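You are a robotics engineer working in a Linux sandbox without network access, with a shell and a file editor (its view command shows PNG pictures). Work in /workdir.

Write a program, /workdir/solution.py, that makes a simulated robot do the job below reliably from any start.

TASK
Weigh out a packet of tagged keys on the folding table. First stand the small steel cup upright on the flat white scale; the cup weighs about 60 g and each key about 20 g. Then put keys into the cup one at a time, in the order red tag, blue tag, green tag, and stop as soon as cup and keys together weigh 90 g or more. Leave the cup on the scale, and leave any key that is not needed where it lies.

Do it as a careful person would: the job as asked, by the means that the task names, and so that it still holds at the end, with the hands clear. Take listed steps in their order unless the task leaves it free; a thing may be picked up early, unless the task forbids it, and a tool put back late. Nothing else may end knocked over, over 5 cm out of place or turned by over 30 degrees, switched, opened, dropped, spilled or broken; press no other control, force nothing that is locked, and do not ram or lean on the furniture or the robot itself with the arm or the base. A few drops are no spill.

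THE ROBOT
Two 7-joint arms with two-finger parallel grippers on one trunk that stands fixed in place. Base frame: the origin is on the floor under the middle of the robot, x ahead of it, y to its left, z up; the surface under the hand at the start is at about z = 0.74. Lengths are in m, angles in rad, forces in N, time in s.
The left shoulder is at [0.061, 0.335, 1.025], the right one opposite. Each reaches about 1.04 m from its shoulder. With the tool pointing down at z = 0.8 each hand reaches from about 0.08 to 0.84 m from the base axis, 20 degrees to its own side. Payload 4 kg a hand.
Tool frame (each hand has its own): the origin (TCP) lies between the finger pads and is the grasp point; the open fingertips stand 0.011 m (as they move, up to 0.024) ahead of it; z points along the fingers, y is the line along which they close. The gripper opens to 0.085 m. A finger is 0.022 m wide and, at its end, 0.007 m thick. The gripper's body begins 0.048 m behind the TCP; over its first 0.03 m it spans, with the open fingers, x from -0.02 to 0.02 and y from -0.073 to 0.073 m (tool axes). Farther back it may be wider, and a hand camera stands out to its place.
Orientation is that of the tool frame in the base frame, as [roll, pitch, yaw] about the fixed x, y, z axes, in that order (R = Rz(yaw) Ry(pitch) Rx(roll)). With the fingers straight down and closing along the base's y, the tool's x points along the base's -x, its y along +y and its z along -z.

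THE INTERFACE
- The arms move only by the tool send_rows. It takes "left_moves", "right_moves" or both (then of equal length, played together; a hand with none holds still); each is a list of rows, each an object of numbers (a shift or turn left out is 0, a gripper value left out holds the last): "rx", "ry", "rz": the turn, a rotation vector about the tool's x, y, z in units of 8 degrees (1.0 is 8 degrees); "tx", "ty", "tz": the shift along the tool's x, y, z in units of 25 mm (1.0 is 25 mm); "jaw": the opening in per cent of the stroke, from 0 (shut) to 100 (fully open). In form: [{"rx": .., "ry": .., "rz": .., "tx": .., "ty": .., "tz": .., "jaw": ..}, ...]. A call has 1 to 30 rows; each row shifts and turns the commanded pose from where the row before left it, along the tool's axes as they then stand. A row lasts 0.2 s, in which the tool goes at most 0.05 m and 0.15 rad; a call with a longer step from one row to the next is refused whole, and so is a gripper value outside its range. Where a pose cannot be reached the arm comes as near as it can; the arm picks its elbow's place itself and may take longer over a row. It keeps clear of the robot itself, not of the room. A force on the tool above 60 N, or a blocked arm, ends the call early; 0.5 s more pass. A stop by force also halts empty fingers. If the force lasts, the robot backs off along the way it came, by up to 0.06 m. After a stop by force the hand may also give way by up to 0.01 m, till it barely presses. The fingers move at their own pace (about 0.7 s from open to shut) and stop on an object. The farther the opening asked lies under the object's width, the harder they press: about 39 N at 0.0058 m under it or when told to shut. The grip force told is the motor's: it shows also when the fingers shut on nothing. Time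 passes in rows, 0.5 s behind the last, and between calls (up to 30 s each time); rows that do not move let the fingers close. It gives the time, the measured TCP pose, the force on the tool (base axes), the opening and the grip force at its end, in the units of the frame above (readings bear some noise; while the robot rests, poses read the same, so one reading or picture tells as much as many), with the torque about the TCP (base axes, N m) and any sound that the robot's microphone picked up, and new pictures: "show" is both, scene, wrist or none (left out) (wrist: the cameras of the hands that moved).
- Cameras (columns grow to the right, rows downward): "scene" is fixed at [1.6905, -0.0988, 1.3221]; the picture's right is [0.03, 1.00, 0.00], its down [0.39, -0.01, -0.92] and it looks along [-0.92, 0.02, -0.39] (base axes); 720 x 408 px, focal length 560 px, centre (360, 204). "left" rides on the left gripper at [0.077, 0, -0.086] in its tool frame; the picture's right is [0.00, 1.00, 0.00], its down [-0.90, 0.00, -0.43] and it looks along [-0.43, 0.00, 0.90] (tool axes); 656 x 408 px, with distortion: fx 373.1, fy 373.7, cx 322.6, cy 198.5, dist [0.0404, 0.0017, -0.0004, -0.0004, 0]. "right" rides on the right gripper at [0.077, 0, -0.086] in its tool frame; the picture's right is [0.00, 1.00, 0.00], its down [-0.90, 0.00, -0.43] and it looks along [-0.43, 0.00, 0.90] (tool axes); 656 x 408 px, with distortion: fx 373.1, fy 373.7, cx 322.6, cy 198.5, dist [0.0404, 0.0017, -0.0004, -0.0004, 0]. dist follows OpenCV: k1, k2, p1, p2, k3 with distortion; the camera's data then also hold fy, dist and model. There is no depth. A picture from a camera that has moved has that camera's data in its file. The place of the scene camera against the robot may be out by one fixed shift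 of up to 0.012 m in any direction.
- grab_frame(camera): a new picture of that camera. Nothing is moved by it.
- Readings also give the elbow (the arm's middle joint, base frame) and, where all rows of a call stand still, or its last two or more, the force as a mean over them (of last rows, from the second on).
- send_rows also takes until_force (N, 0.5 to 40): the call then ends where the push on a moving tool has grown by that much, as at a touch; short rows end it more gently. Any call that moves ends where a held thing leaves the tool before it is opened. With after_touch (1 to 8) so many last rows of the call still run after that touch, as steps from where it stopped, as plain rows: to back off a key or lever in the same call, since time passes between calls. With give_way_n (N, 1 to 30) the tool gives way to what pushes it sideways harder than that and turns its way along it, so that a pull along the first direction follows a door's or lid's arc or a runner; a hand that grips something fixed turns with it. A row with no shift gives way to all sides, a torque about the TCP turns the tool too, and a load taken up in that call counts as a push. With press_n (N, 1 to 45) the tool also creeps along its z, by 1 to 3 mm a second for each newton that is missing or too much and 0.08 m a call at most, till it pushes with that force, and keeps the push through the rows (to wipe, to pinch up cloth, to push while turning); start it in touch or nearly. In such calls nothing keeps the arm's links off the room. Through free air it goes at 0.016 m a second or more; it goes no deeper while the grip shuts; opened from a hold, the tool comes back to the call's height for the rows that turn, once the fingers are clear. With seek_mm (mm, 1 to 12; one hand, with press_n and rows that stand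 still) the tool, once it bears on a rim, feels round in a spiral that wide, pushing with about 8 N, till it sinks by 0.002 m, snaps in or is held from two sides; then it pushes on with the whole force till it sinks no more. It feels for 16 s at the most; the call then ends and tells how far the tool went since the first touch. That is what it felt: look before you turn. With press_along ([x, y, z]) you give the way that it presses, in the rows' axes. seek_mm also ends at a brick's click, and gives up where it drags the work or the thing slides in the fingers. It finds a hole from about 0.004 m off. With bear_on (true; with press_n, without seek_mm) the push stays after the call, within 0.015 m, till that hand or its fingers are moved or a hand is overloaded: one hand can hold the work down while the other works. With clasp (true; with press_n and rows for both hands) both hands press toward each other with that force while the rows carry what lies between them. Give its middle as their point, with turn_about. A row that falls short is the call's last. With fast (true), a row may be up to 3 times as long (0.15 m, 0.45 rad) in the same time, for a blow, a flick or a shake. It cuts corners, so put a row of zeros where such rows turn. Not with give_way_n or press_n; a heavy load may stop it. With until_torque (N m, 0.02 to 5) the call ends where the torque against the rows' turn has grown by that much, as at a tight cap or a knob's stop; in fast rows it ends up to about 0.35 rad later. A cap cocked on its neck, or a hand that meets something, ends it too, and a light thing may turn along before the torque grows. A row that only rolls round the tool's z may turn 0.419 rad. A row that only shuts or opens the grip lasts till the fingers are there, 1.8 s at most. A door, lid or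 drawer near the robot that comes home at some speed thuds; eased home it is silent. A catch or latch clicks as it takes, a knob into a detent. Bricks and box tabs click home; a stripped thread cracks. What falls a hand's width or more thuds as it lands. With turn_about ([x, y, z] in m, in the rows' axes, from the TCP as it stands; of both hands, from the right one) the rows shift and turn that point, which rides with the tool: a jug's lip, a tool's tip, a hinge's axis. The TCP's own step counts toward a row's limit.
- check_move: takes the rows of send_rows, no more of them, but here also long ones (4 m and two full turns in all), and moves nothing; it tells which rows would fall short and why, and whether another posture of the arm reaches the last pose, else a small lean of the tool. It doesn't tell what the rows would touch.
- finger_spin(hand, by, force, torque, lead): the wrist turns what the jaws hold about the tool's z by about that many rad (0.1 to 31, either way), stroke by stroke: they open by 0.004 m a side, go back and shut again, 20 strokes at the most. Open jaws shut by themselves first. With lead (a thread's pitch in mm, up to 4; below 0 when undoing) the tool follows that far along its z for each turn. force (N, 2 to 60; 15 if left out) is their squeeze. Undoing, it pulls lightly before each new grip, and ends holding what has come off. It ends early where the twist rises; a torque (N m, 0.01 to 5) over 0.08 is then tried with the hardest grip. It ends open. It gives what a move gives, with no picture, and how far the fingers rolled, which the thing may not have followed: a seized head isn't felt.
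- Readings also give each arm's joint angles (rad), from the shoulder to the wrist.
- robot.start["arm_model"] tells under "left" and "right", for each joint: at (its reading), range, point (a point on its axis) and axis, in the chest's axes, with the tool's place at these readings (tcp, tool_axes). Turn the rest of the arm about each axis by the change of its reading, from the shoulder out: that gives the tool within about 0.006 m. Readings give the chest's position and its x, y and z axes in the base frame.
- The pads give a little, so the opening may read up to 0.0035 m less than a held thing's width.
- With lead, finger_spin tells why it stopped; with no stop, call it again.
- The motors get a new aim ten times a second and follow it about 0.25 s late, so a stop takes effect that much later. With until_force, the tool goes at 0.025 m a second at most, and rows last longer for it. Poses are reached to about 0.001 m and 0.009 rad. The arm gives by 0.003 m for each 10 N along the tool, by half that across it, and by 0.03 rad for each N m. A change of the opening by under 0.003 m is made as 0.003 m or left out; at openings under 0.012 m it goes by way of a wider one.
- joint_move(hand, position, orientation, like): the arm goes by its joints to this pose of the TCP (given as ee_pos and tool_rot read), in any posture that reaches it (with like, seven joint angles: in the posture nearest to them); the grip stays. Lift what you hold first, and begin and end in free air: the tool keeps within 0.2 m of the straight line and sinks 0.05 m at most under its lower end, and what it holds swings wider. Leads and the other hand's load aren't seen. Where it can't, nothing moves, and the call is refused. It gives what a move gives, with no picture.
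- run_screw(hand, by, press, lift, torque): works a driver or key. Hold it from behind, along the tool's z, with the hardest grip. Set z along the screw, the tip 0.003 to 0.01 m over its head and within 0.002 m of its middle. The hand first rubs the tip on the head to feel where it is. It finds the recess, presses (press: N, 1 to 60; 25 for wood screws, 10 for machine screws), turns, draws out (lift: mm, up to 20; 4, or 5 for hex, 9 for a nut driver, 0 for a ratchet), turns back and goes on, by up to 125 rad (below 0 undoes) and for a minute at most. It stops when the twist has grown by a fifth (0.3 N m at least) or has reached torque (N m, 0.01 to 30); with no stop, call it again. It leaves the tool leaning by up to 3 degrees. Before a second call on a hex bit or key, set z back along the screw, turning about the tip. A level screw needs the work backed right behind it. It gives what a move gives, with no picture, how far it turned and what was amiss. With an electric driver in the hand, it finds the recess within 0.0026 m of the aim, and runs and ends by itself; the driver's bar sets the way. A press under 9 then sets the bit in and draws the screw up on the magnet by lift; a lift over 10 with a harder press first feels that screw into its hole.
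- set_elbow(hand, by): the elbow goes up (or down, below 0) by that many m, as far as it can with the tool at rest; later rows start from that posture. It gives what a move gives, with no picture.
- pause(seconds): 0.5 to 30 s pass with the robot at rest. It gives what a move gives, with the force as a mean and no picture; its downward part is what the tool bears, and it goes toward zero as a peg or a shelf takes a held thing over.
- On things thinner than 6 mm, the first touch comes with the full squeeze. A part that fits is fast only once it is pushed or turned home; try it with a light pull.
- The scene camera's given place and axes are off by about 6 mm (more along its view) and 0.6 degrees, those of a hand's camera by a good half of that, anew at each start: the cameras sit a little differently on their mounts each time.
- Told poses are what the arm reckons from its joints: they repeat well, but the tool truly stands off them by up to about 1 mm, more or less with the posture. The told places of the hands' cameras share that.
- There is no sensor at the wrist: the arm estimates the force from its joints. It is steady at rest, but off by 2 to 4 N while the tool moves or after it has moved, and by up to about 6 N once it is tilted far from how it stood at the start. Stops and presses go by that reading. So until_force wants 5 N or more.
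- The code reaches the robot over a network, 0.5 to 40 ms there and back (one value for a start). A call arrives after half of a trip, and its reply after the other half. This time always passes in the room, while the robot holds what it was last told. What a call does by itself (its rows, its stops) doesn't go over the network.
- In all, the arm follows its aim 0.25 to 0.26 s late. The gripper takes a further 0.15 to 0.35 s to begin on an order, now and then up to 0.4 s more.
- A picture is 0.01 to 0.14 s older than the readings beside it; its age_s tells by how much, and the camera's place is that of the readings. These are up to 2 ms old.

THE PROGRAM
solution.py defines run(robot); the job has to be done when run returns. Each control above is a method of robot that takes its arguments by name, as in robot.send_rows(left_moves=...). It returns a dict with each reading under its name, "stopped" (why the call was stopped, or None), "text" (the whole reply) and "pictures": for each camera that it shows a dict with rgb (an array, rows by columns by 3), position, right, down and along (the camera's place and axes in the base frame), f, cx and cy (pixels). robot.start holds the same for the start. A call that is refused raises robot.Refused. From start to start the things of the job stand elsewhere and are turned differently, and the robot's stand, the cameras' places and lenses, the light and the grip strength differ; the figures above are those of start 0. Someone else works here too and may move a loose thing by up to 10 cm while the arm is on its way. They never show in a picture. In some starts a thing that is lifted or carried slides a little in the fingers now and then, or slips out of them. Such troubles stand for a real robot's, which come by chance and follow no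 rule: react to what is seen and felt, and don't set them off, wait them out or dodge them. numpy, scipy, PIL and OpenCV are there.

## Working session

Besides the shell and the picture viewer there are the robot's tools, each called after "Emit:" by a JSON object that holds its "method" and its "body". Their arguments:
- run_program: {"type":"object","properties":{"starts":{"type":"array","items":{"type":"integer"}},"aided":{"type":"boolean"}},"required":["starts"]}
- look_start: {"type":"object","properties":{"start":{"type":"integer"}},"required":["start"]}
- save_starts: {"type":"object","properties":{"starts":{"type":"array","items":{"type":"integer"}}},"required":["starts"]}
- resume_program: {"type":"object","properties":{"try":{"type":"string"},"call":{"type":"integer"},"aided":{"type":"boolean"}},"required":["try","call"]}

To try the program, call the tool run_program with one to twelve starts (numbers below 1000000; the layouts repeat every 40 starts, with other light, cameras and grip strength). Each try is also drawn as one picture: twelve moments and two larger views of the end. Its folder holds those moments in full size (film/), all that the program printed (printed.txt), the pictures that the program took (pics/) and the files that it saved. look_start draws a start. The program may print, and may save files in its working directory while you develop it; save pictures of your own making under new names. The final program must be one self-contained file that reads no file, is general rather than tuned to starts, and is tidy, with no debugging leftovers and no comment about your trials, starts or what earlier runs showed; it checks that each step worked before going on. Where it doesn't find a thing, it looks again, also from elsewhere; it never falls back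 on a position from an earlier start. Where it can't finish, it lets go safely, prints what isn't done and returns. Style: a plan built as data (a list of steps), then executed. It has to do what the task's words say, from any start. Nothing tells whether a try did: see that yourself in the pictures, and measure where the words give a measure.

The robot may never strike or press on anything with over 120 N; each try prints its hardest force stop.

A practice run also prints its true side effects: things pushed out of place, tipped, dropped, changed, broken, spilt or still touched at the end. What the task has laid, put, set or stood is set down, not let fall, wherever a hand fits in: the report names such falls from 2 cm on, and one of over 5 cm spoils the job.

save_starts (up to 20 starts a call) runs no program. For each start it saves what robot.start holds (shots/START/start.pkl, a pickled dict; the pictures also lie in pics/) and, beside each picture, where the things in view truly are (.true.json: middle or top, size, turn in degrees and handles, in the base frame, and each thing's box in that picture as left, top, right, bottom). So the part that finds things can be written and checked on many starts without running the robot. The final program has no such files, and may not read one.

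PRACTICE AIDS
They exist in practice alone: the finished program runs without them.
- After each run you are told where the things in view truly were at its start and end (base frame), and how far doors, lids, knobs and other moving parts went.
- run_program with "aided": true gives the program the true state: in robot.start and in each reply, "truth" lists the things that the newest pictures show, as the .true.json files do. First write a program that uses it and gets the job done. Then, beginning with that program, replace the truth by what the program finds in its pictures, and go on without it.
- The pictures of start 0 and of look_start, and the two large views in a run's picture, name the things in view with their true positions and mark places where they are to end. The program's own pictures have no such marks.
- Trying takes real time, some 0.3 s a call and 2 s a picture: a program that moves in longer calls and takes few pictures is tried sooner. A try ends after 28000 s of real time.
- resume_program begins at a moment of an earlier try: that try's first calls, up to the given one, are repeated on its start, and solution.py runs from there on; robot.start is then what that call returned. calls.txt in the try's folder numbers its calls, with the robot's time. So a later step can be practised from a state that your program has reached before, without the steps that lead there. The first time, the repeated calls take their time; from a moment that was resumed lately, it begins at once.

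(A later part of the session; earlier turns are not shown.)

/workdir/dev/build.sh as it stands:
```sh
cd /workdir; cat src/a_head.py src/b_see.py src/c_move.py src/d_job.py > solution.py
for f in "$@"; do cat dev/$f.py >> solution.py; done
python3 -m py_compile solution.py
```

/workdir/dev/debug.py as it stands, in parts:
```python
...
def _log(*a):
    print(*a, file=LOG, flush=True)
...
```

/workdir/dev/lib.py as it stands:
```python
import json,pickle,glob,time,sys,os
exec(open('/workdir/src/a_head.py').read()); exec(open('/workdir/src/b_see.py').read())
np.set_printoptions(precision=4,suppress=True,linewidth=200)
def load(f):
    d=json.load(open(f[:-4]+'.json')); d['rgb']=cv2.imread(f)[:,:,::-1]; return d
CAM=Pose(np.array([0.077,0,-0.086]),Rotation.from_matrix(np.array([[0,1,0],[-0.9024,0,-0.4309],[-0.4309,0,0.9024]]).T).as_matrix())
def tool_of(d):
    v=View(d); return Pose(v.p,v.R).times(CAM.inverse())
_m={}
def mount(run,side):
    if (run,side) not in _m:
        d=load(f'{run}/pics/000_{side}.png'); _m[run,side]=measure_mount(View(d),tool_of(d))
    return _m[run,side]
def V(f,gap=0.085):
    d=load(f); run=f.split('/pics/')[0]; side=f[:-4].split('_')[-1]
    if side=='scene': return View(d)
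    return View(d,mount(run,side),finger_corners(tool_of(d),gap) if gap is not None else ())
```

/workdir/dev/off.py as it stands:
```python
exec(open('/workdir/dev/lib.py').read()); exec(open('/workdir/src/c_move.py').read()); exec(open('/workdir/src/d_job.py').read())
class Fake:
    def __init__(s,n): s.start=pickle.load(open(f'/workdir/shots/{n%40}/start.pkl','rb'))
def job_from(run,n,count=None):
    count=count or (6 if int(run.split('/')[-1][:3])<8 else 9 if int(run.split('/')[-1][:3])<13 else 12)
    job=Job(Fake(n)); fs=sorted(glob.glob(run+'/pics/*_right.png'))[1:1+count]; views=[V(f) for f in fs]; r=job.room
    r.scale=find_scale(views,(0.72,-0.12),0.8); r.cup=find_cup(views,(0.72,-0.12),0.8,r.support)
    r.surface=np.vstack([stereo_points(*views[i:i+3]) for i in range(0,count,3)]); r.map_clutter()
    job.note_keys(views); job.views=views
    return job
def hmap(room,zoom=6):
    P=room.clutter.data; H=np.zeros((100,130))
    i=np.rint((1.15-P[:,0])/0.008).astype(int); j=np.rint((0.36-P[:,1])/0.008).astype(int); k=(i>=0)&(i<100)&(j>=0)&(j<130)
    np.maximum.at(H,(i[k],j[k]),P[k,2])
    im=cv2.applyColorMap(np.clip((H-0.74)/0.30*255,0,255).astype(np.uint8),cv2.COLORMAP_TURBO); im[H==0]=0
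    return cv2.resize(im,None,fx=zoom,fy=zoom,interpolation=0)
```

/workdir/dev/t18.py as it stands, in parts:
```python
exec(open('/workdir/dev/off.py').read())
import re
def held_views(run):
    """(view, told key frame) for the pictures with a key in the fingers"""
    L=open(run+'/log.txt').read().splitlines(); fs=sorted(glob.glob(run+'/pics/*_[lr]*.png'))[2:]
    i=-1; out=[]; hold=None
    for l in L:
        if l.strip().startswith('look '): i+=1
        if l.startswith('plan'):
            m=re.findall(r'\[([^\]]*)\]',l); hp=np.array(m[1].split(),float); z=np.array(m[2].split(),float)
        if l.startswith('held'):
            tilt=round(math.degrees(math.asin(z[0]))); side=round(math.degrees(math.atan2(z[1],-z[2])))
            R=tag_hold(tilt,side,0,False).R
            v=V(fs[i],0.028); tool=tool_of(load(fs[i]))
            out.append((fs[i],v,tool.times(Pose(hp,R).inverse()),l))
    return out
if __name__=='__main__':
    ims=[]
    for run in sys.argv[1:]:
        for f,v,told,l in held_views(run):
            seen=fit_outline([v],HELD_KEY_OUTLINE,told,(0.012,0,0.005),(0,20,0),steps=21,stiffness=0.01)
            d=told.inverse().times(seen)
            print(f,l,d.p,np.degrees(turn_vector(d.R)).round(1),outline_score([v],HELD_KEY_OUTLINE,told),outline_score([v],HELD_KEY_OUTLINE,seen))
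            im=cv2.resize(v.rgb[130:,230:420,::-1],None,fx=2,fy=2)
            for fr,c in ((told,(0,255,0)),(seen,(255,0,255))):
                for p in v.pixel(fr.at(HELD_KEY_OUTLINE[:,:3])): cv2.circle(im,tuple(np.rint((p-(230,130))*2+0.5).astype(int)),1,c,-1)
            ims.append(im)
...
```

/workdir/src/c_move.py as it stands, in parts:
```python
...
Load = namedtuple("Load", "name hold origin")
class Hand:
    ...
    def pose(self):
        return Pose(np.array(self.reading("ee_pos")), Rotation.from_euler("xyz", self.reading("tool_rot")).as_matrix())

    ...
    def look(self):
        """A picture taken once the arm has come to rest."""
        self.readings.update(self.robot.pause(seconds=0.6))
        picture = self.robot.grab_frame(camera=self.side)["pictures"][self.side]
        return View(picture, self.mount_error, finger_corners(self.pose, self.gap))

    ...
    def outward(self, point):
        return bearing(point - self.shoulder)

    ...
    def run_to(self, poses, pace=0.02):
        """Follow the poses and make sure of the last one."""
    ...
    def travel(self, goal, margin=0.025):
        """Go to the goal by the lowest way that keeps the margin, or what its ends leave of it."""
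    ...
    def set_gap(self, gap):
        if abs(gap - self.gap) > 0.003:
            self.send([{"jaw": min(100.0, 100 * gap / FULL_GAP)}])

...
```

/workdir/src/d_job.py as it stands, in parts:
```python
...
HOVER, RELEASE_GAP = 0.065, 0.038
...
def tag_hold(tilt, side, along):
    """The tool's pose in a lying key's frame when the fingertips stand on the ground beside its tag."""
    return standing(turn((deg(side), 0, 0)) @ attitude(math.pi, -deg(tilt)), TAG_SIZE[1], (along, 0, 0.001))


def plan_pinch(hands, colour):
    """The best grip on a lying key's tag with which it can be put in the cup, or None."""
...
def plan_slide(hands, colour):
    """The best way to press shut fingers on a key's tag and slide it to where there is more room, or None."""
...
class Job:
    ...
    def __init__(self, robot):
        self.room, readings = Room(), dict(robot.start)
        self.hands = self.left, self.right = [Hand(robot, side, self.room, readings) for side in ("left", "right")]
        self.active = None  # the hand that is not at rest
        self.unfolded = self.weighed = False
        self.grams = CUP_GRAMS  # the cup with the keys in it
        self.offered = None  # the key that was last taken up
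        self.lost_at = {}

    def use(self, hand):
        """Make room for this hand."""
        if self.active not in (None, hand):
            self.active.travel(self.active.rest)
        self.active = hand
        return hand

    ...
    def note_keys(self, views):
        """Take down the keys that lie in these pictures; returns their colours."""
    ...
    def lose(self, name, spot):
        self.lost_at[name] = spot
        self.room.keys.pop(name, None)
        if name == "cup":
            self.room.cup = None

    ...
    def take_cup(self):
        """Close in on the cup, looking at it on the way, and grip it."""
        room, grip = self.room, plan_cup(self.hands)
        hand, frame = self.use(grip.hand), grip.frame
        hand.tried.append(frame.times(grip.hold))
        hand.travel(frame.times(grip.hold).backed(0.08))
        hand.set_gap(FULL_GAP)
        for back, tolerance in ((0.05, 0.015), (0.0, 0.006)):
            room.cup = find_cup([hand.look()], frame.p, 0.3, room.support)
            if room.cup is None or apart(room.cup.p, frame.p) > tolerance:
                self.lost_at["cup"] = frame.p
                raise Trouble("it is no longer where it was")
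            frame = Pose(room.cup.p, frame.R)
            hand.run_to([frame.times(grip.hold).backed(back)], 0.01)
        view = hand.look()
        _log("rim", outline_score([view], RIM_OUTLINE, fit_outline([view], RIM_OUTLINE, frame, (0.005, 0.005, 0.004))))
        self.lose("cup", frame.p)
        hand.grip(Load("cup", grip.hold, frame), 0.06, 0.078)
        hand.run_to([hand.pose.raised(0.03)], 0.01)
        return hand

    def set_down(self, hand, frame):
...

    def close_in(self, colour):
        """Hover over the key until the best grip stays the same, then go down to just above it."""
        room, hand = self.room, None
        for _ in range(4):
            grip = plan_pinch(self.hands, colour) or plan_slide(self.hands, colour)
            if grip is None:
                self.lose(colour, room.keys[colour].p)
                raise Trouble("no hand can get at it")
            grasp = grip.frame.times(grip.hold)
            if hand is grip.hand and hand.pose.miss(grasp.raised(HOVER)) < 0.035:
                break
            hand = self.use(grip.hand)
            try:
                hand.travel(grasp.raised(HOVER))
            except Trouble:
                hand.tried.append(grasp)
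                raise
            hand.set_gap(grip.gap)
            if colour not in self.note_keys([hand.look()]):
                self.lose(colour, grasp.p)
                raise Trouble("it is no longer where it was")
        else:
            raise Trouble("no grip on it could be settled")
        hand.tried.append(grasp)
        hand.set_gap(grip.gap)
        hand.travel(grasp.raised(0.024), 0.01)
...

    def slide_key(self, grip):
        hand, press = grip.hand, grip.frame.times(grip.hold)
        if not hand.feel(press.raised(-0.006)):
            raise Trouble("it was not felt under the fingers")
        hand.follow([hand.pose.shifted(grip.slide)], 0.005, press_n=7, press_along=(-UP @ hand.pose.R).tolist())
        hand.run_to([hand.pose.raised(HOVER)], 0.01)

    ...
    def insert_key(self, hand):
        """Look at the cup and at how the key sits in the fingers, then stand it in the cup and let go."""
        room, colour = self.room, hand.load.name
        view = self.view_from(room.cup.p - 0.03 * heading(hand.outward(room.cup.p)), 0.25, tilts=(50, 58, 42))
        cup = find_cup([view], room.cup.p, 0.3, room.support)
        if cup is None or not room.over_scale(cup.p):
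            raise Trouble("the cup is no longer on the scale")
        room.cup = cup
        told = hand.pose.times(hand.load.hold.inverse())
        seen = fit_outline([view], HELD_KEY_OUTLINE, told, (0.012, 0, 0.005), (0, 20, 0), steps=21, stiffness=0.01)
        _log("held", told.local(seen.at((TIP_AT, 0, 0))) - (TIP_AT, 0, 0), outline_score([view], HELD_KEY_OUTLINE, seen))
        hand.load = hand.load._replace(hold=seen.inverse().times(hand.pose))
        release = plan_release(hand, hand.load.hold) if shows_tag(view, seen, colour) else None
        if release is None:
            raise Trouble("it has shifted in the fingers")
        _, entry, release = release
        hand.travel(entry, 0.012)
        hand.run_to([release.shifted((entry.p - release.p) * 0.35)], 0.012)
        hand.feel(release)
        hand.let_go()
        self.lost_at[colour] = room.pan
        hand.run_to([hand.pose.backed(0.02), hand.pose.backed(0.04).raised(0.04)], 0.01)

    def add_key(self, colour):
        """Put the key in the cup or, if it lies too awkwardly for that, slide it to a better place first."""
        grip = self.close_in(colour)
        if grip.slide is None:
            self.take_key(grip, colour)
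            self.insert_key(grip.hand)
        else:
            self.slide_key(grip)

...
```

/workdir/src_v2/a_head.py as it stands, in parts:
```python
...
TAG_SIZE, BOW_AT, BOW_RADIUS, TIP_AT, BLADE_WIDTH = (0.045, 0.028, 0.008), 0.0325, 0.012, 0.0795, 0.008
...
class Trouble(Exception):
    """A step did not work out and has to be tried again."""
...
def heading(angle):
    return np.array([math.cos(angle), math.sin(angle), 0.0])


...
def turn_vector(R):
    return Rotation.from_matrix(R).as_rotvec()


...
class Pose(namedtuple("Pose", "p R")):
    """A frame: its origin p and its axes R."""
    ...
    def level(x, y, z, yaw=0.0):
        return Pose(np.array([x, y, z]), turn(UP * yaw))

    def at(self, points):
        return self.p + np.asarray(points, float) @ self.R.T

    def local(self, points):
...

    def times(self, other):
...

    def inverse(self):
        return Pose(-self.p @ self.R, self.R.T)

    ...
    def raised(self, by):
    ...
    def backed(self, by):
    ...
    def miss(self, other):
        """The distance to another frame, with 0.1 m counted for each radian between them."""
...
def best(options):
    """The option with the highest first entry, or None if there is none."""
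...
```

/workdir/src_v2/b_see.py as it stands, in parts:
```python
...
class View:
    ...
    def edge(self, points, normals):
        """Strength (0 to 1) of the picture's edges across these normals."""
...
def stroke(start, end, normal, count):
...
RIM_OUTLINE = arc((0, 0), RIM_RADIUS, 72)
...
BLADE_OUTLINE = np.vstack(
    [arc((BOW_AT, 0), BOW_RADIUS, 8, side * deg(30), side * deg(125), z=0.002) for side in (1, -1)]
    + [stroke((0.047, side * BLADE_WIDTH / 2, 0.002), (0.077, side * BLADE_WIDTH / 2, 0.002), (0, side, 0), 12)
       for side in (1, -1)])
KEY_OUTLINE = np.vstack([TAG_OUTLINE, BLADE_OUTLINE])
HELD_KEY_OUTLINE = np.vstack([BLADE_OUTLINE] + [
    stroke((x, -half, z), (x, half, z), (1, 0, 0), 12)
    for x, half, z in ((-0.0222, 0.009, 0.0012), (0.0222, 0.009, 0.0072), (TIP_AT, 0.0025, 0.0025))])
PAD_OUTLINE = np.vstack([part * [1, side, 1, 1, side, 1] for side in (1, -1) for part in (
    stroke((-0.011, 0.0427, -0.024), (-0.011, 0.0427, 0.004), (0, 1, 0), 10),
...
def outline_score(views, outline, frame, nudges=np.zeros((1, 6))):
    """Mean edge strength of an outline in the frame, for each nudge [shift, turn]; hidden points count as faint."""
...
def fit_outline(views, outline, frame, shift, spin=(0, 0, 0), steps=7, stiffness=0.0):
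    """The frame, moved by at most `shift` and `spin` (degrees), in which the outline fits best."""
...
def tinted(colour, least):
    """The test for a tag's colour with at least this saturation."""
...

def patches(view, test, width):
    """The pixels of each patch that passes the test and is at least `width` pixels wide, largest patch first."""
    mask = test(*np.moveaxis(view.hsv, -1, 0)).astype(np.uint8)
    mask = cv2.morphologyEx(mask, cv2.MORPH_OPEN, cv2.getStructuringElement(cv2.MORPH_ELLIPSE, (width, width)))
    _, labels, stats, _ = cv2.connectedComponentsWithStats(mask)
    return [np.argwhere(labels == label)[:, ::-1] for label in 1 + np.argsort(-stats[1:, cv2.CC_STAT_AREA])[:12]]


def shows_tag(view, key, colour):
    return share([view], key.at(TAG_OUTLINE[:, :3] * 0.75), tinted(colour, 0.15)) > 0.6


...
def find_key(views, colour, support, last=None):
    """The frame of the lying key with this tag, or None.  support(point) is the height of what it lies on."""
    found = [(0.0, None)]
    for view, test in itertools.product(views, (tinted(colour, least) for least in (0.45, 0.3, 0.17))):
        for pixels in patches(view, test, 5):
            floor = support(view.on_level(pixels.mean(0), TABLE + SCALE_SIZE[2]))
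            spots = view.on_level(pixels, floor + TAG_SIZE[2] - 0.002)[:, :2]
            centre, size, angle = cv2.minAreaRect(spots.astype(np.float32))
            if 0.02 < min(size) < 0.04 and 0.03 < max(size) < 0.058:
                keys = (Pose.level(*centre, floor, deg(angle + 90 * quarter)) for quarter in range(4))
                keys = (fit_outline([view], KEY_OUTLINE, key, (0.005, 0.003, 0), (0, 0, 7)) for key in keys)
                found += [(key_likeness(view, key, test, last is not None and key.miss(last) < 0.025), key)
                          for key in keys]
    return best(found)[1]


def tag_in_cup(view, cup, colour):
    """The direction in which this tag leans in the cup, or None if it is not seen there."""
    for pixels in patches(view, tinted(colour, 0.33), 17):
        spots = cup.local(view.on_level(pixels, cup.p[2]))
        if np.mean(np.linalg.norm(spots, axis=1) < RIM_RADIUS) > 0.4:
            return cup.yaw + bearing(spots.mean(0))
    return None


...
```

```bash
cd /workdir && python3 - <<'E'
s=open('src/b_see.py').read()
s=s.replace("for least in (0.45, 0.3, 0.17))","for least in (0.45, 0.3, 0.18, 0.1))").replace("tinted(colour, 0.15)) > 0.6","tinted(colour, 0.1)) > 0.6")
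s=s.replace('''HELD_KEY_OUTLINE = np.vstack([BLADE_OUTLINE] + [
    stroke((x, -half, z), (x, half, z), (1, 0, 0), 12)
    for x, half, z in ((-0.0222, 0.009, 0.0012), (0.0222, 0.009, 0.0072), (TIP_AT, 0.0025, 0.0025))])
''','''HELD_KEY_OUTLINES = [  # the right way up, and upside down
    np.vstack([BLADE_OUTLINE + (0, 0, up, 0, 0, 0)] + [
        stroke((x, -half, z), (x, half, z), (1, 0, 0), 12)
        for x, half, z in ((-0.0222, 0.009, 0.0012), (0.0222, 0.009, 0.0072), (TIP_AT, 0.0025, 0.0025 + up))])
    for up in (0.0, 0.005)]
''')
s=s.replace('''def tag_in_cup(''','''def find_held_key(view, expected):
    """The frame of the key between the fingers, which may have slid or tilted there, or None."""
    fits = ((outline, fit_outline([view], outline, expected, (0.014, 0, 0.01), (0, 22, 0), steps=23, stiffness=0.01))
            for outline in HELD_KEY_OUTLINES)
    match, key = best((outline_score([view], outline, key)[0], key) for outline, key in fits)
    return key if match > 0.4 else None


def tag_in_cup(''')
open('src/b_see.py','w').write(s)
s=open('dev/t18.py').read()
a=s.index("if __name__")
s=s[:a]+'''if __name__=='__main__':
    for run in sys.argv[1:]:
        o=run[5:]
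        for f,v,told,l in held_views(run):
            o+=' |'
            for ol in HELD_KEY_OUTLINES:
                seen=fit_outline([v],ol,told,(0.014, 0, 0.01), (0, 22, 0), steps=23, stiffness=0.01); d=told.inverse().times(seen)
                o+=f" [{d.p[0]*1000:.0f} {d.p[2]*1000:.0f} {np.degrees(turn_vector(d.R))[1]:.0f} {outline_score([v],ol,seen)[0]:.2f}]"
        print(o)
'''
s=s.replace("R=tag_hold(tilt,side,0,False).R","R=tag_hold(tilt,side,0).R").replace("if l.startswith('plan'):","if l.startswith('plan') and 'none' not in l[:10]:")
open('dev/t18.py','w').write(s)
E
python3 dev/t18.py runs/013_start* runs/009_start1[3-8] runs/010_start2[5-9]
cat > dev/t22.py <<'E'
exec(open('/workdir/dev/off.py').read())
import re
for run in sys.argv[1:]:
    L=open(run+'/log.txt').read().splitlines(); fs=sorted(glob.glob(run+'/pics/*_[lr]*.png'))[2:]; i=-1
    for l in L:
        if l.strip().startswith('look '): i+=1
        if l.startswith('rim'): break
    v=V(fs[i]); tool=tool_of(load(fs[i])); o=[]
    for off in ((0,0),(0.015,0),(0,0.015),(-0.02,0),(0.03,0.03),(0.05,-0.02),(-0.04,-0.04)):
        fr=Pose.level(*(tool.p+(*off,0.022))); f2=fit_outline([v],RIM_OUTLINE,fr,(0.004,0.004,0.003))
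        o.append(np.nanmean(v.edge(f2.at(RIM_OUTLINE[:,:3]),RIM_OUTLINE[:,3:]@f2.R.T)))
    print(run[5:],np.round(o,2))
E
python3 dev/t22.py runs/009_start1[3-9] runs/010_start2[5-9]
```

```text
013_start3 | [-0 -1 0 0.62] [-4 2 4 0.56] | [2 -2 1 0.54] [-1 5 15 0.52]
013_start39 | [0 -3 -16 0.41] [0 -3 -7 0.40] | [0 -4 -16 0.43] [0 -4 -8 0.43] | [-0 -2 -13 0.40] [-0 -2 -4 0.40] | [1 -2 -0 0.44] [-0 -0 3 0.39]
013_start4 | [2 -4 0 0.45] [2 0 14 0.41] | [2 -1 2 0.52] [1 3 15 0.49]
013_start5 | [4 -3 0 0.66] [9 -10 1 0.59] | [-0 1 2 0.64] [-1 5 15 0.59]
013_start7 | [1 -2 0 0.45] [-5 9 12 0.42] | [3 -7 -6 0.59] [-2 0 1 0.66]
013_start9 | [1 -1 1 0.43] [0 1 9 0.40] | [1 0 1 0.61] [-2 6 12 0.60]
009_start13 | [1 -2 1 0.49] [-4 9 14 0.48] | [2 -1 1 0.53] [5 -2 10 0.52]
009_start14 | [1 -2 4 0.69] [5 -8 5 0.60] | [-2 0 8 0.70] [8 -11 8 0.61]
009_start15 | [4 -3 0 0.67] [9 -9 1 0.60] | [3 -4 3 0.48] [0 0 7 0.44]
009_start16 | [2 -3 0 0.61] [6 -8 2 0.53] | [2 -4 5 0.63] [-4 1 10 0.54]
009_start17 | [-0 -1 1 0.64] [-2 -0 4 0.55] | [1 1 1 0.50] [2 3 13 0.49]
009_start18 | [2 -4 1 0.69] [3 -8 3 0.60] | [1 -1 1 0.62] [7 -5 9 0.58]
010_start25 | [1 -1 1 0.64] [7 -9 1 0.58] | [4 -3 0 0.68] [-3 -4 0 0.57]
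010_start26 | [2 -4 -0 0.50] [-0 2 13 0.49] | [2 -1 1 0.52] [-1 5 15 0.51]
010_start27 | [3 -3 0 0.68] [-3 -5 -1 0.59] | [-0 -0 1 0.63] [14 -9 4 0.60]
010_start28 | [-1 0 2 0.49] [1 2 13 0.47] | [1 -4 5 0.66] [-6 -5 5 0.57]
010_start29 | [9 -9 -2 0.64] [7 -9 3 0.57] | [2 -2 0 0.57] [7 -3 10 0.51]
009_start13 [0.78 0.28 0.35 0.37 0.3  0.21 0.22]
009_start14 [0.81 0.29 0.46 0.43 0.33 0.23 0.25]
009_start15 [0.66 0.3  0.39 0.42 0.27 0.23 0.21]
009_start16 [0.8  0.3  0.39 0.4  0.34 0.23 0.25]
009_start17 [0.82 0.33 0.46 0.43 0.29 0.26 0.27]
009_start18 [0.72 0.28 0.41 0.44 0.28 0.27 0.24]
009_start19 [0.76 0.29 0.32 0.37 0.32 0.2  0.22]
010_start25 [0.76 0.35 0.45 0.44 0.28 0.31 0.27]
010_start26 [0.8  0.34 0.47 0.48 0.29 0.28 0.27]
010_start27 [0.79 0.31 0.49 0.42 0.27 0.23 0.25]
010_start28 [0.8  0.29 0.5  0.41 0.34 0.22 0.26]
010_start29 [0.74 0.33 0.46 0.41 0.29 0.25 0.27]
```

```bash
cd /workdir && python3 - <<'E'
s=open('src/b_see.py').read()
a=s.index("def find_held_key"); b=s.index("def tag_in_cup")
s=s[:a]+'''def find_held_key(view, expected):
    """The frame of the key between the fingers, which may have slid or tilted there."""
    fits = ((outline, fit_outline([view], outline, expected, (0.012, 0, 0.005), (0, 20, 0), steps=21, stiffness=0.01))
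            for outline in HELD_KEY_OUTLINES)
    return best((outline_score([view], outline, key)[0] - 2 * key.miss(expected), key) for outline, key in fits)[1]


'''+s[b:]
s=s.replace('''def patches(''','''def shows_rim(view, cup):
    cup = fit_outline([view], RIM_OUTLINE, cup, (0.004, 0.004, 0.003))
    edges = view.edge(cup.at(RIM_OUTLINE[:, :3]), RIM_OUTLINE[:, 3:] @ cup.R.T)
    return np.nansum(edges) > 0.53 * np.isfinite(edges).sum()


def patches(''')
open('src/b_see.py','w').write(s)

s=open('src/d_job.py').read()
a=s.index("        view = hand.look()\n        _log(\"rim\""); b=s.index("        hand.grip(Load(\"cup\"")
s=s[:a]+'''        self.lose("cup", frame.p)
        if not shows_rim(hand.look(), frame):
            hand.run_to([hand.pose.backed(0.075)], 0.01)
            raise Trouble("it is not between the fingers")
'''+s[b:]
s=s.replace('hand.grip(Load("cup", grip.hold, frame), 0.06, 0.078)','hand.grip(Load("cup", grip.hold, frame), 0.065, 0.078)')
a=s.index("    def close_in("); b=s.index("        hand.tried.append(grasp)\n        hand.set_gap(grip.gap)\n        hand.travel(grasp.raised(0.024)")
s=s[:a]+'''    def choose_grip(self, colour):
        """A pinch that will get the key into the cup, or a slide if there is none or only a cramped one."""
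        grip = plan_pinch(self.hands, colour)
        if grip is None or grip.merit < -6 - 2 * self.slid[colour]:
            grip = plan_slide(self.hands, colour) or grip
        if grip is None:
            self.lose(colour, self.room.keys[colour].p)
            raise Trouble("no hand can get at it")
        return grip

    def close_in(self, colour):
        """Hover over the key until the best grip stays the same, then go down to just above it."""
        for looks in range(4):
            grip = self.choose_grip(colour)
            hand, grasp = self.use(grip.hand), grip.frame.times(grip.hold)
            if looks == 3 or looks and hand.pose.miss(grasp.raised(HOVER)) < 0.035:
                break
            hand.tried.append(grasp)
            hand.travel(grasp.raised(HOVER))
            hand.set_gap(grip.gap)
            if colour not in self.note_keys([hand.look()]):
                self.lose(colour, grasp.p)
                raise Trouble("it is no longer where it was")
            hand.tried.pop()
'''+s[b:]
s=s.replace("    def slide_key(self, grip):\n        hand, press = grip.hand, grip.frame.times(grip.hold)\n","    def slide_key(self, grip, colour):\n        hand, press = grip.hand, grip.frame.times(grip.hold)\n        self.slid[colour] += 1\n").replace("self.slide_key(grip)","self.slide_key(grip, colour)")
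s=s.replace("        self.lost_at = {}\n","        self.lost_at, self.slid = {}, Counter()\n")
s=s.replace("room.cup.p - 0.03 * heading(hand.outward(room.cup.p)), 0.25","room.cup.p - 0.05 * heading(hand.outward(room.cup.p)), 0.24")
a=s.index("        told = hand.pose.times(hand.load.hold.inverse())"); b=s.index("        hand.load = hand.load._replace")
s=s[:a]+'''        seen = find_held_key(view, hand.pose.times(hand.load.hold.inverse()))
'''+s[b:]
open('src/d_job.py','w').write(s)
s=open('dev/debug.py').read()
s+='''_fh = find_held_key
def find_held_key(view, told):
    seen = _fh(view, told); d = told.inverse().times(seen)
    _log("held", d.p, np.degrees(turn_vector(d.R))[1].round(), "tip", told.local(seen.at((TIP_AT, 0, 0))) - (TIP_AT, 0, 0)); return seen
'''
open('dev/debug.py','w').write(s)
E
sh dev/build.sh debug chaos
```

```text
(no output)
```

Emit:
{"method": "run_program", "body": {"starts": [44,45,50,51,52,63]}}

```text
start 44: the program ran to its end; ended at 284 s after 169 calls; force stops 0; side effects: none; picture: runs/014_start44/film.png
truly, at the start (base frame, m): steel cup middle [0.85, -0.25, 0.787], turned -90.0 degrees; packing scale pan top [0.888, -0.02, 0.758], turned -90.0 degrees; house key with tag middle [0.634, -0.063, 0.744], turned -39.0 degrees; house key with tag middle [0.671, 0.179, 0.744], turned 51.0 degrees; white kettle lid middle [0.653, -0.32, 0.963], turned to -0.0 degrees (shut 0.0, open 82.0); white kettle middle [0.627, -0.31, 0.862], turned 160.0 degrees; house key with tag middle [0.594, 0.03, 0.744], turned -90.0 degrees; white kettle switch middle [0.638, -0.211, 0.786], turned to 0.0 degrees (shut 0.0, open 14.0); kettle base middle [0.657, -0.321, 0.759], turned 160.0 degrees
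truly, at the end (base frame, m): steel cup middle [0.886, -0.021, 0.797], turned -19.0 degrees; packing scale pan top [0.888, -0.02, 0.758], turned -90.0 degrees; house key with tag middle [0.893, -0.021, 0.804], turned 73.0 degrees; house key with tag middle [0.882, -0.024, 0.81], turned -80.0 degrees; white kettle lid middle [0.653, -0.32, 0.963], turned to -0.0 degrees (shut 0.0, open 82.0); white kettle middle [0.627, -0.31, 0.862], turned 160.0 degrees; white kettle switch middle [0.638, -0.211, 0.786], turned to 0.0 degrees (shut 0.0, open 14.0)
truly, parts that move: white kettle lid turns from 0 (shut) to 82 (open) degrees: -0 at the start, -0 to -0 on the way, -0 at the end; white kettle switch turns from 0 (shut) to 14 (open) degrees: 0 at the start, 0 to 0 on the way, 0 at the end; packing scale tare button slides from 0 (shut) to 2 (open) mm: -0 at the start, -0 to -0 on the way, -0 at the end
The cup with 0 keys weighs 60 g.
dropped red [-0.108  0.08   0.099]
Setback in 'put the red key in the cup, if it is needed': chaos
The cup with 0 keys weighs 60 g.
The cup with 1 keys weighs 76 g.
dropped blue [-0.143  0.028  0.083]
Setback in 'put the blue key in the cup, if it is needed': chaos
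The cup with 1 keys weighs 76 g.
Setback in 'put the blue key in the cup, if it is needed': it is no longer where it was
The cup with 2 keys weighs 92 g.

start 45: the program ran to its end; ended at 266 s after 160 calls; force stops 0; side effects: none; picture: runs/014_start45/film.png
truly, at the start (base frame, m): steel cup middle [0.8, -0.3, 0.787], turned -90.0 degrees; packing scale pan top [0.838, -0.07, 0.758], turned -90.0 degrees; house key with tag middle [0.657, -0.134, 0.744], turned -7.0 degrees; house key with tag middle [0.749, 0.105, 0.744], turned 157.0 degrees; white kettle lid middle [0.603, -0.371, 0.963], turned to -0.0 degrees (shut 0.0, open 82.0); white kettle middle [0.577, -0.361, 0.862], turned 160.0 degrees; house key with tag middle [0.544, -0.02, 0.744], turned -90.0 degrees; white kettle switch middle [0.588, -0.262, 0.786], turned to 0.0 degrees (shut 0.0, open 14.0)
truly, at the end (base frame, m): steel cup middle [0.843, -0.07, 0.797], turned -21.0 degrees; packing scale pan top [0.838, -0.07, 0.758], turned -90.0 degrees; house key with tag middle [0.848, -0.069, 0.806], turned -112.0 degrees; house key with tag middle [0.842, -0.066, 0.809], turned -102.0 degrees; white kettle lid middle [0.603, -0.371, 0.963], turned to -0.0 degrees (shut 0.0, open 82.0); white kettle middle [0.577, -0.361, 0.862], turned 160.0 degrees; white kettle switch middle [0.588, -0.262, 0.786], turned to 0.0 degrees (shut 0.0, open 14.0); kettle base middle [0.607, -0.371, 0.759], turned 160.0 degrees
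truly, parts that move: white kettle lid turns from 0 (shut) to 82 (open) degrees: -0 at the start, -0 to -0 on the way, -0 at the end; white kettle switch turns from 0 (shut) to 14 (open) degrees: 0 at the start, 0 to 0 on the way, 0 at the end; packing scale tare button slides from 0 (shut) to 2 (open) mm: -0 at the start, -0 to -0 on the way, -0 at the end
The cup with 0 keys weighs 60 g.
dropped red [-0.06   0.002  0.106]
Setback in 'put the red key in the cup, if it is needed': chaos
The cup with 0 keys weighs 60 g.
The cup with 1 keys weighs 76 g.
dropped blue [-0.086  0.059  0.107]
Setback in 'put the blue key in the cup, if it is needed': chaos
The cup with 1 keys weighs 76 g.
The cup with 2 keys weighs 92 g.

start 50: the program ran to its end; ended at 293 s after 174 calls; force stops 0; side effects: none; picture: runs/014_start50/film.png
truly, at the start (base frame, m): steel cup middle [0.8, -0.3, 0.787], turned -90.0 degrees; packing scale pan top [0.838, -0.07, 0.758], turned -90.0 degrees; house key with tag middle [0.662, -0.063, 0.744], turned -17.0 degrees; house key with tag middle [0.764, 0.101, 0.744], turned 173.0 degrees; white kettle lid middle [0.603, -0.371, 0.963], turned to -0.0 degrees (shut 0.0, open 82.0); white kettle middle [0.577, -0.361, 0.862], turned 160.0 degrees; house key with tag middle [0.544, -0.02, 0.744], turned -90.0 degrees; white kettle switch middle [0.588, -0.262, 0.786], turned to 0.0 degrees (shut 0.0, open 14.0); kettle base middle [0.607, -0.371, 0.759], turned 160.0 degrees
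truly, at the end (base frame, m): steel cup middle [0.841, -0.071, 0.797], turned -22.0 degrees; packing scale pan top [0.838, -0.07, 0.758], turned -90.0 degrees; house key with tag middle [0.844, -0.07, 0.806], turned -72.0 degrees; house key with tag middle [0.836, -0.078, 0.809], turned -102.0 degrees; white kettle lid middle [0.603, -0.371, 0.963], turned to -0.0 degrees (shut 0.0, open 82.0); white kettle middle [0.577, -0.361, 0.862], turned 160.0 degrees; white kettle switch middle [0.588, -0.262, 0.786], turned to 0.0 degrees (shut 0.0, open 14.0); kettle base middle [0.607, -0.371, 0.759], turned 160.0 degrees
truly, parts that move: white kettle lid turns from 0 (shut) to 82 (open) degrees: -0 at the start, -0 to -0 on the way, -0 at the end; white kettle switch turns from 0 (shut) to 14 (open) degrees: 0 at the start, 0 to 0 on the way, 0 at the end; packing scale tare button slides from 0 (shut) to 2 (open) mm: -0 at the start, -0 to -0 on the way, -0 at the end
The cup with 0 keys weighs 60 g.
dropped red [-0.127 -0.015  0.12 ]
Setback in 'put the red key in the cup, if it is needed': chaos
The cup with 0 keys weighs 60 g.
The cup with 1 keys weighs 76 g.
Setback in 'put the blue key in the cup, if it is needed': the left hand was stopped in row 4 (left hand): the held thing left the tool; the commanded pose is now the measured one
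The cup with 1 keys weighs 76 g.
dropped blue [-0.111 -0.014  0.11 ]
Setback in 'put the blue key in the cup, if it is needed': chaos
The cup with 1 keys weighs 76 g.
The cup with 2 keys weighs 92 g.

start 51: the program ran to its end; ended at 434 s after 247 calls; force stops 0; side effects: none; picture: runs/014_start51/film.png
truly, at the start (base frame, m): steel cup middle [0.8, -0.25, 0.787], turned -90.0 degrees; packing scale pan top [0.838, -0.02, 0.758], turned -90.0 degrees; house key with tag middle [0.61, -0.071, 0.744], turned -93.0 degrees; house key with tag middle [0.587, 0.142, 0.744], turned -20.0 degrees; white kettle lid middle [0.603, -0.321, 0.963], turned to -0.0 degrees (shut 0.0, open 82.0); white kettle middle [0.577, -0.311, 0.862], turned 160.0 degrees; white kettle switch middle [0.588, -0.212, 0.786], turned to 0.0 degrees (shut 0.0, open 14.0); kettle base middle [0.607, -0.321, 0.759], turned 160.0 degrees; house key with tag middle [0.544, 0.03, 0.744], turned -90.0 degrees; wicker tray middle [0.67, -0.315, 0.767], turned -90.0 degrees
truly, at the end (base frame, m): steel cup middle [0.837, -0.017, 0.797], turned -64.0 degrees; packing scale pan top [0.838, -0.02, 0.758], turned -90.0 degrees; house key with tag middle [0.842, -0.018, 0.806], turned -110.0 degrees; house key with tag middle [0.835, -0.018, 0.809], turned -111.0 degrees; white kettle lid middle [0.603, -0.321, 0.963], turned to -0.0 degrees (shut 0.0, open 82.0); white kettle middle [0.577, -0.311, 0.862], turned 160.0 degrees; white kettle switch middle [0.588, -0.212, 0.786], turned to 0.0 degrees (shut 0.0, open 14.0); kettle base middle [0.607, -0.321, 0.759], turned 160.0 degrees
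truly, parts that move: white kettle lid turns from 0 (shut) to 82 (open) degrees: -0 at the start, -0 to -0 on the way, -0 at the end; white kettle switch turns from 0 (shut) to 14 (open) degrees: 0 at the start, 0 to 0 on the way, 0 at the end; packing scale tare button slides from 0 (shut) to 2 (open) mm: -0 at the start, -0 to -0 on the way, -0 at the end
The cup with 0 keys weighs 60 g.
dropped red [-0.115 -0.039  0.083]
Setback in 'put the red key in the cup, if it is needed': chaos
The cup with 0 keys weighs 60 g.
Setback in 'put the red key in the cup, if it is needed': it is no longer where it was
Setback in 'put the red key in the cup, if it is needed': it is no longer where it was
Setback in 'put the red key in the cup, if it is needed': it is no longer where it was
Setback in 'put the red key in the cup, if it is needed': the fingers did not shut on it
Setback in 'put the red key in the cup, if it is needed': the fingers did not shut on it
The cup with 1 keys weighs 76 g.
Setback in 'put the blue key in the cup, if it is needed': the left hand was stopped in row 9 (left hand): the held thing left the tool; the commanded pose is now the measured one
The cup with 1 keys weighs 76 g.
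The cup with 2 keys weighs 92 g.

start 52: the program ran to its end; ended at 276 s after 171 calls; force stops 0; side effects: none; picture: runs/014_start52/film.png
truly, at the start (base frame, m): steel cup middle [0.85, -0.3, 0.787], turned -90.0 degrees; packing scale pan top [0.888, -0.07, 0.758], turned -90.0 degrees; house key with tag middle [0.7, -0.15, 0.744], turned 43.0 degrees; house key with tag middle [0.721, 0.109, 0.744], turned 64.0 degrees; white kettle lid middle [0.653, -0.37, 0.963], turned to -0.0 degrees (shut 0.0, open 82.0); white kettle middle [0.627, -0.36, 0.862], turned 160.0 degrees; white kettle switch middle [0.638, -0.261, 0.786], turned to 0.0 degrees (shut 0.0, open 14.0); kettle base plug middle [0.8, -0.538, 0.93], turned -180.0 degrees; kettle base middle [0.657, -0.371, 0.759], turned 160.0 degrees; kettle base cord middle [0.748, -0.498, 0.824]; wicker tray middle [0.72, -0.365, 0.767], turned -90.0 degrees; house key with tag middle [0.594, -0.02, 0.744], turned -90.0 degrees
truly, at the end (base frame, m): steel cup middle [0.889, -0.07, 0.797], turned -22.0 degrees; packing scale pan top [0.888, -0.07, 0.758], turned -90.0 degrees; house key with tag middle [0.894, -0.072, 0.806], turned -113.0 degrees; house key with tag middle [0.888, -0.07, 0.808], turned 68.0 degrees; white kettle lid middle [0.653, -0.37, 0.963], turned to -0.0 degrees (shut 0.0, open 82.0); white kettle middle [0.627, -0.36, 0.862], turned 160.0 degrees; white kettle switch middle [0.638, -0.261, 0.786], turned to 0.0 degrees (shut 0.0, open 14.0)
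truly, parts that move: white kettle lid turns from 0 (shut) to 82 (open) degrees: -0 at the start, -0 to -0 on the way, -0 at the end; white kettle switch turns from 0 (shut) to 14 (open) degrees: 0 at the start, 0 to 0 on the way, 0 at the end; packing scale tare button slides from 0 (shut) to 2 (open) mm: -0 at the start, -0 to -0 on the way, -0 at the end
The cup with 0 keys weighs 60 g.
dropped red [-0.146  0.077  0.068]
Setback in 'put the red key in the cup, if it is needed': chaos
The cup with 0 keys weighs 60 g.
Setback in 'put the red key in the cup, if it is needed': it is no longer where it was
The cup with 1 keys weighs 76 g.
dropped blue [-0.107  0.101  0.078]
Setback in 'put the blue key in the cup, if it is needed': chaos
The cup with 1 keys weighs 76 g.
The cup with 2 keys weighs 92 g.

start 63: the program ran to its end; ended at 360 s after 219 calls; force stops 0; side effects: none; picture: runs/014_start63/film.png
truly, at the start (base frame, m): steel cup middle [0.85, -0.35, 0.787], turned -90.0 degrees; packing scale pan top [0.888, -0.12, 0.758], turned -90.0 degrees; house key with tag middle [0.711, -0.187, 0.744], turned -11.0 degrees; house key with tag middle [0.742, 0.068, 0.744], turned -159.0 degrees; white kettle lid middle [0.653, -0.42, 0.963], turned to -0.0 degrees (shut 0.0, open 82.0); white kettle middle [0.627, -0.41, 0.862], turned 160.0 degrees; white kettle switch middle [0.638, -0.311, 0.786], turned to 0.0 degrees (shut 0.0, open 14.0); kettle base middle [0.657, -0.421, 0.759], turned 160.0 degrees; house key with tag middle [0.594, -0.07, 0.744], turned -90.0 degrees; kettle base plug middle [0.8, -0.588, 0.93], turned -180.0 degrees; kettle base cord middle [0.748, -0.548, 0.824]; wicker tray middle [0.72, -0.415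, 0.767], turned -90.0 degrees
truly, at the end (base frame, m): steel cup middle [0.892, -0.119, 0.797], turned -29.0 degrees; packing scale pan top [0.888, -0.12, 0.758], turned -90.0 degrees; house key with tag middle [0.897, -0.119, 0.806], turned -68.0 degrees; house key with tag middle [0.89, -0.126, 0.809], turned -88.0 degrees; white kettle lid middle [0.653, -0.42, 0.963], turned to -0.0 degrees (shut 0.0, open 82.0); white kettle middle [0.627, -0.41, 0.862], turned 160.0 degrees; white kettle switch middle [0.638, -0.311, 0.786], turned to 0.0 degrees (shut 0.0, open 14.0)
truly, parts that move: white kettle lid turns from 0 (shut) to 82 (open) degrees: -0 at the start, -0 to -0 on the way, -0 at the end; white kettle switch turns from 0 (shut) to 14 (open) degrees: 0 at the start, 0 to 0 on the way, 0 at the end; packing scale tare button slides from 0 (shut) to 2 (open) mm: -0 at the start, -0 to -0 on the way, -0 at the end
The cup with 0 keys weighs 60 g.
Setback in 'put the red key in the cup, if it is needed': the right hand was stopped in row 4 (right hand): the held thing left the tool; the commanded pose is now the measured one
The cup with 0 keys weighs 60 g.
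Setback in 'put the red key in the cup, if it is needed': it is no longer where it was
dropped red [-0.139  0.037  0.124]
Setback in 'put the red key in the cup, if it is needed': chaos
The cup with 0 keys weighs 60 g.
Setback in 'put the red key in the cup, if it is needed': the right hand was stopped in row 6 (right hand): the held thing left the tool; the commanded pose is now the measured one
The cup with 0 keys weighs 60 g.
The cup with 1 keys weighs 76 g.
Setback in 'put the blue key in the cup, if it is needed': the left hand was stopped in row 1 (left hand): the held thing left the tool; the commanded pose is now the measured one
The cup with 1 keys weighs 76 g.
The cup with 2 keys weighs 92 g.
```

```bash
cd /workdir && ls && cat dev/build.sh && wc -l src/*.py && grep -n "_log" src/*.py; ls runs | tail -20
```

```text
__pycache__
dev
pics
runs
shots
solution.py
src
src_v1
src_v2
start0
view
cd /workdir; cat src/a_head.py src/b_see.py src/c_move.py src/d_job.py > solution.py
for f in "$@"; do cat dev/$f.py >> solution.py; done
python3 -m py_compile solution.py
  138 src/a_head.py
  332 src/b_see.py
  317 src/c_move.py
  449 src/d_job.py
 1236 total
010_start32
010_start33
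010_start34
010_start35
010_start36
011_start30
012_start37
012_start38
013_start3
013_start39
013_start4
013_start5
013_start7
013_start9
014_start44
014_start45
014_start50
014_start51
014_start52
014_start63
```

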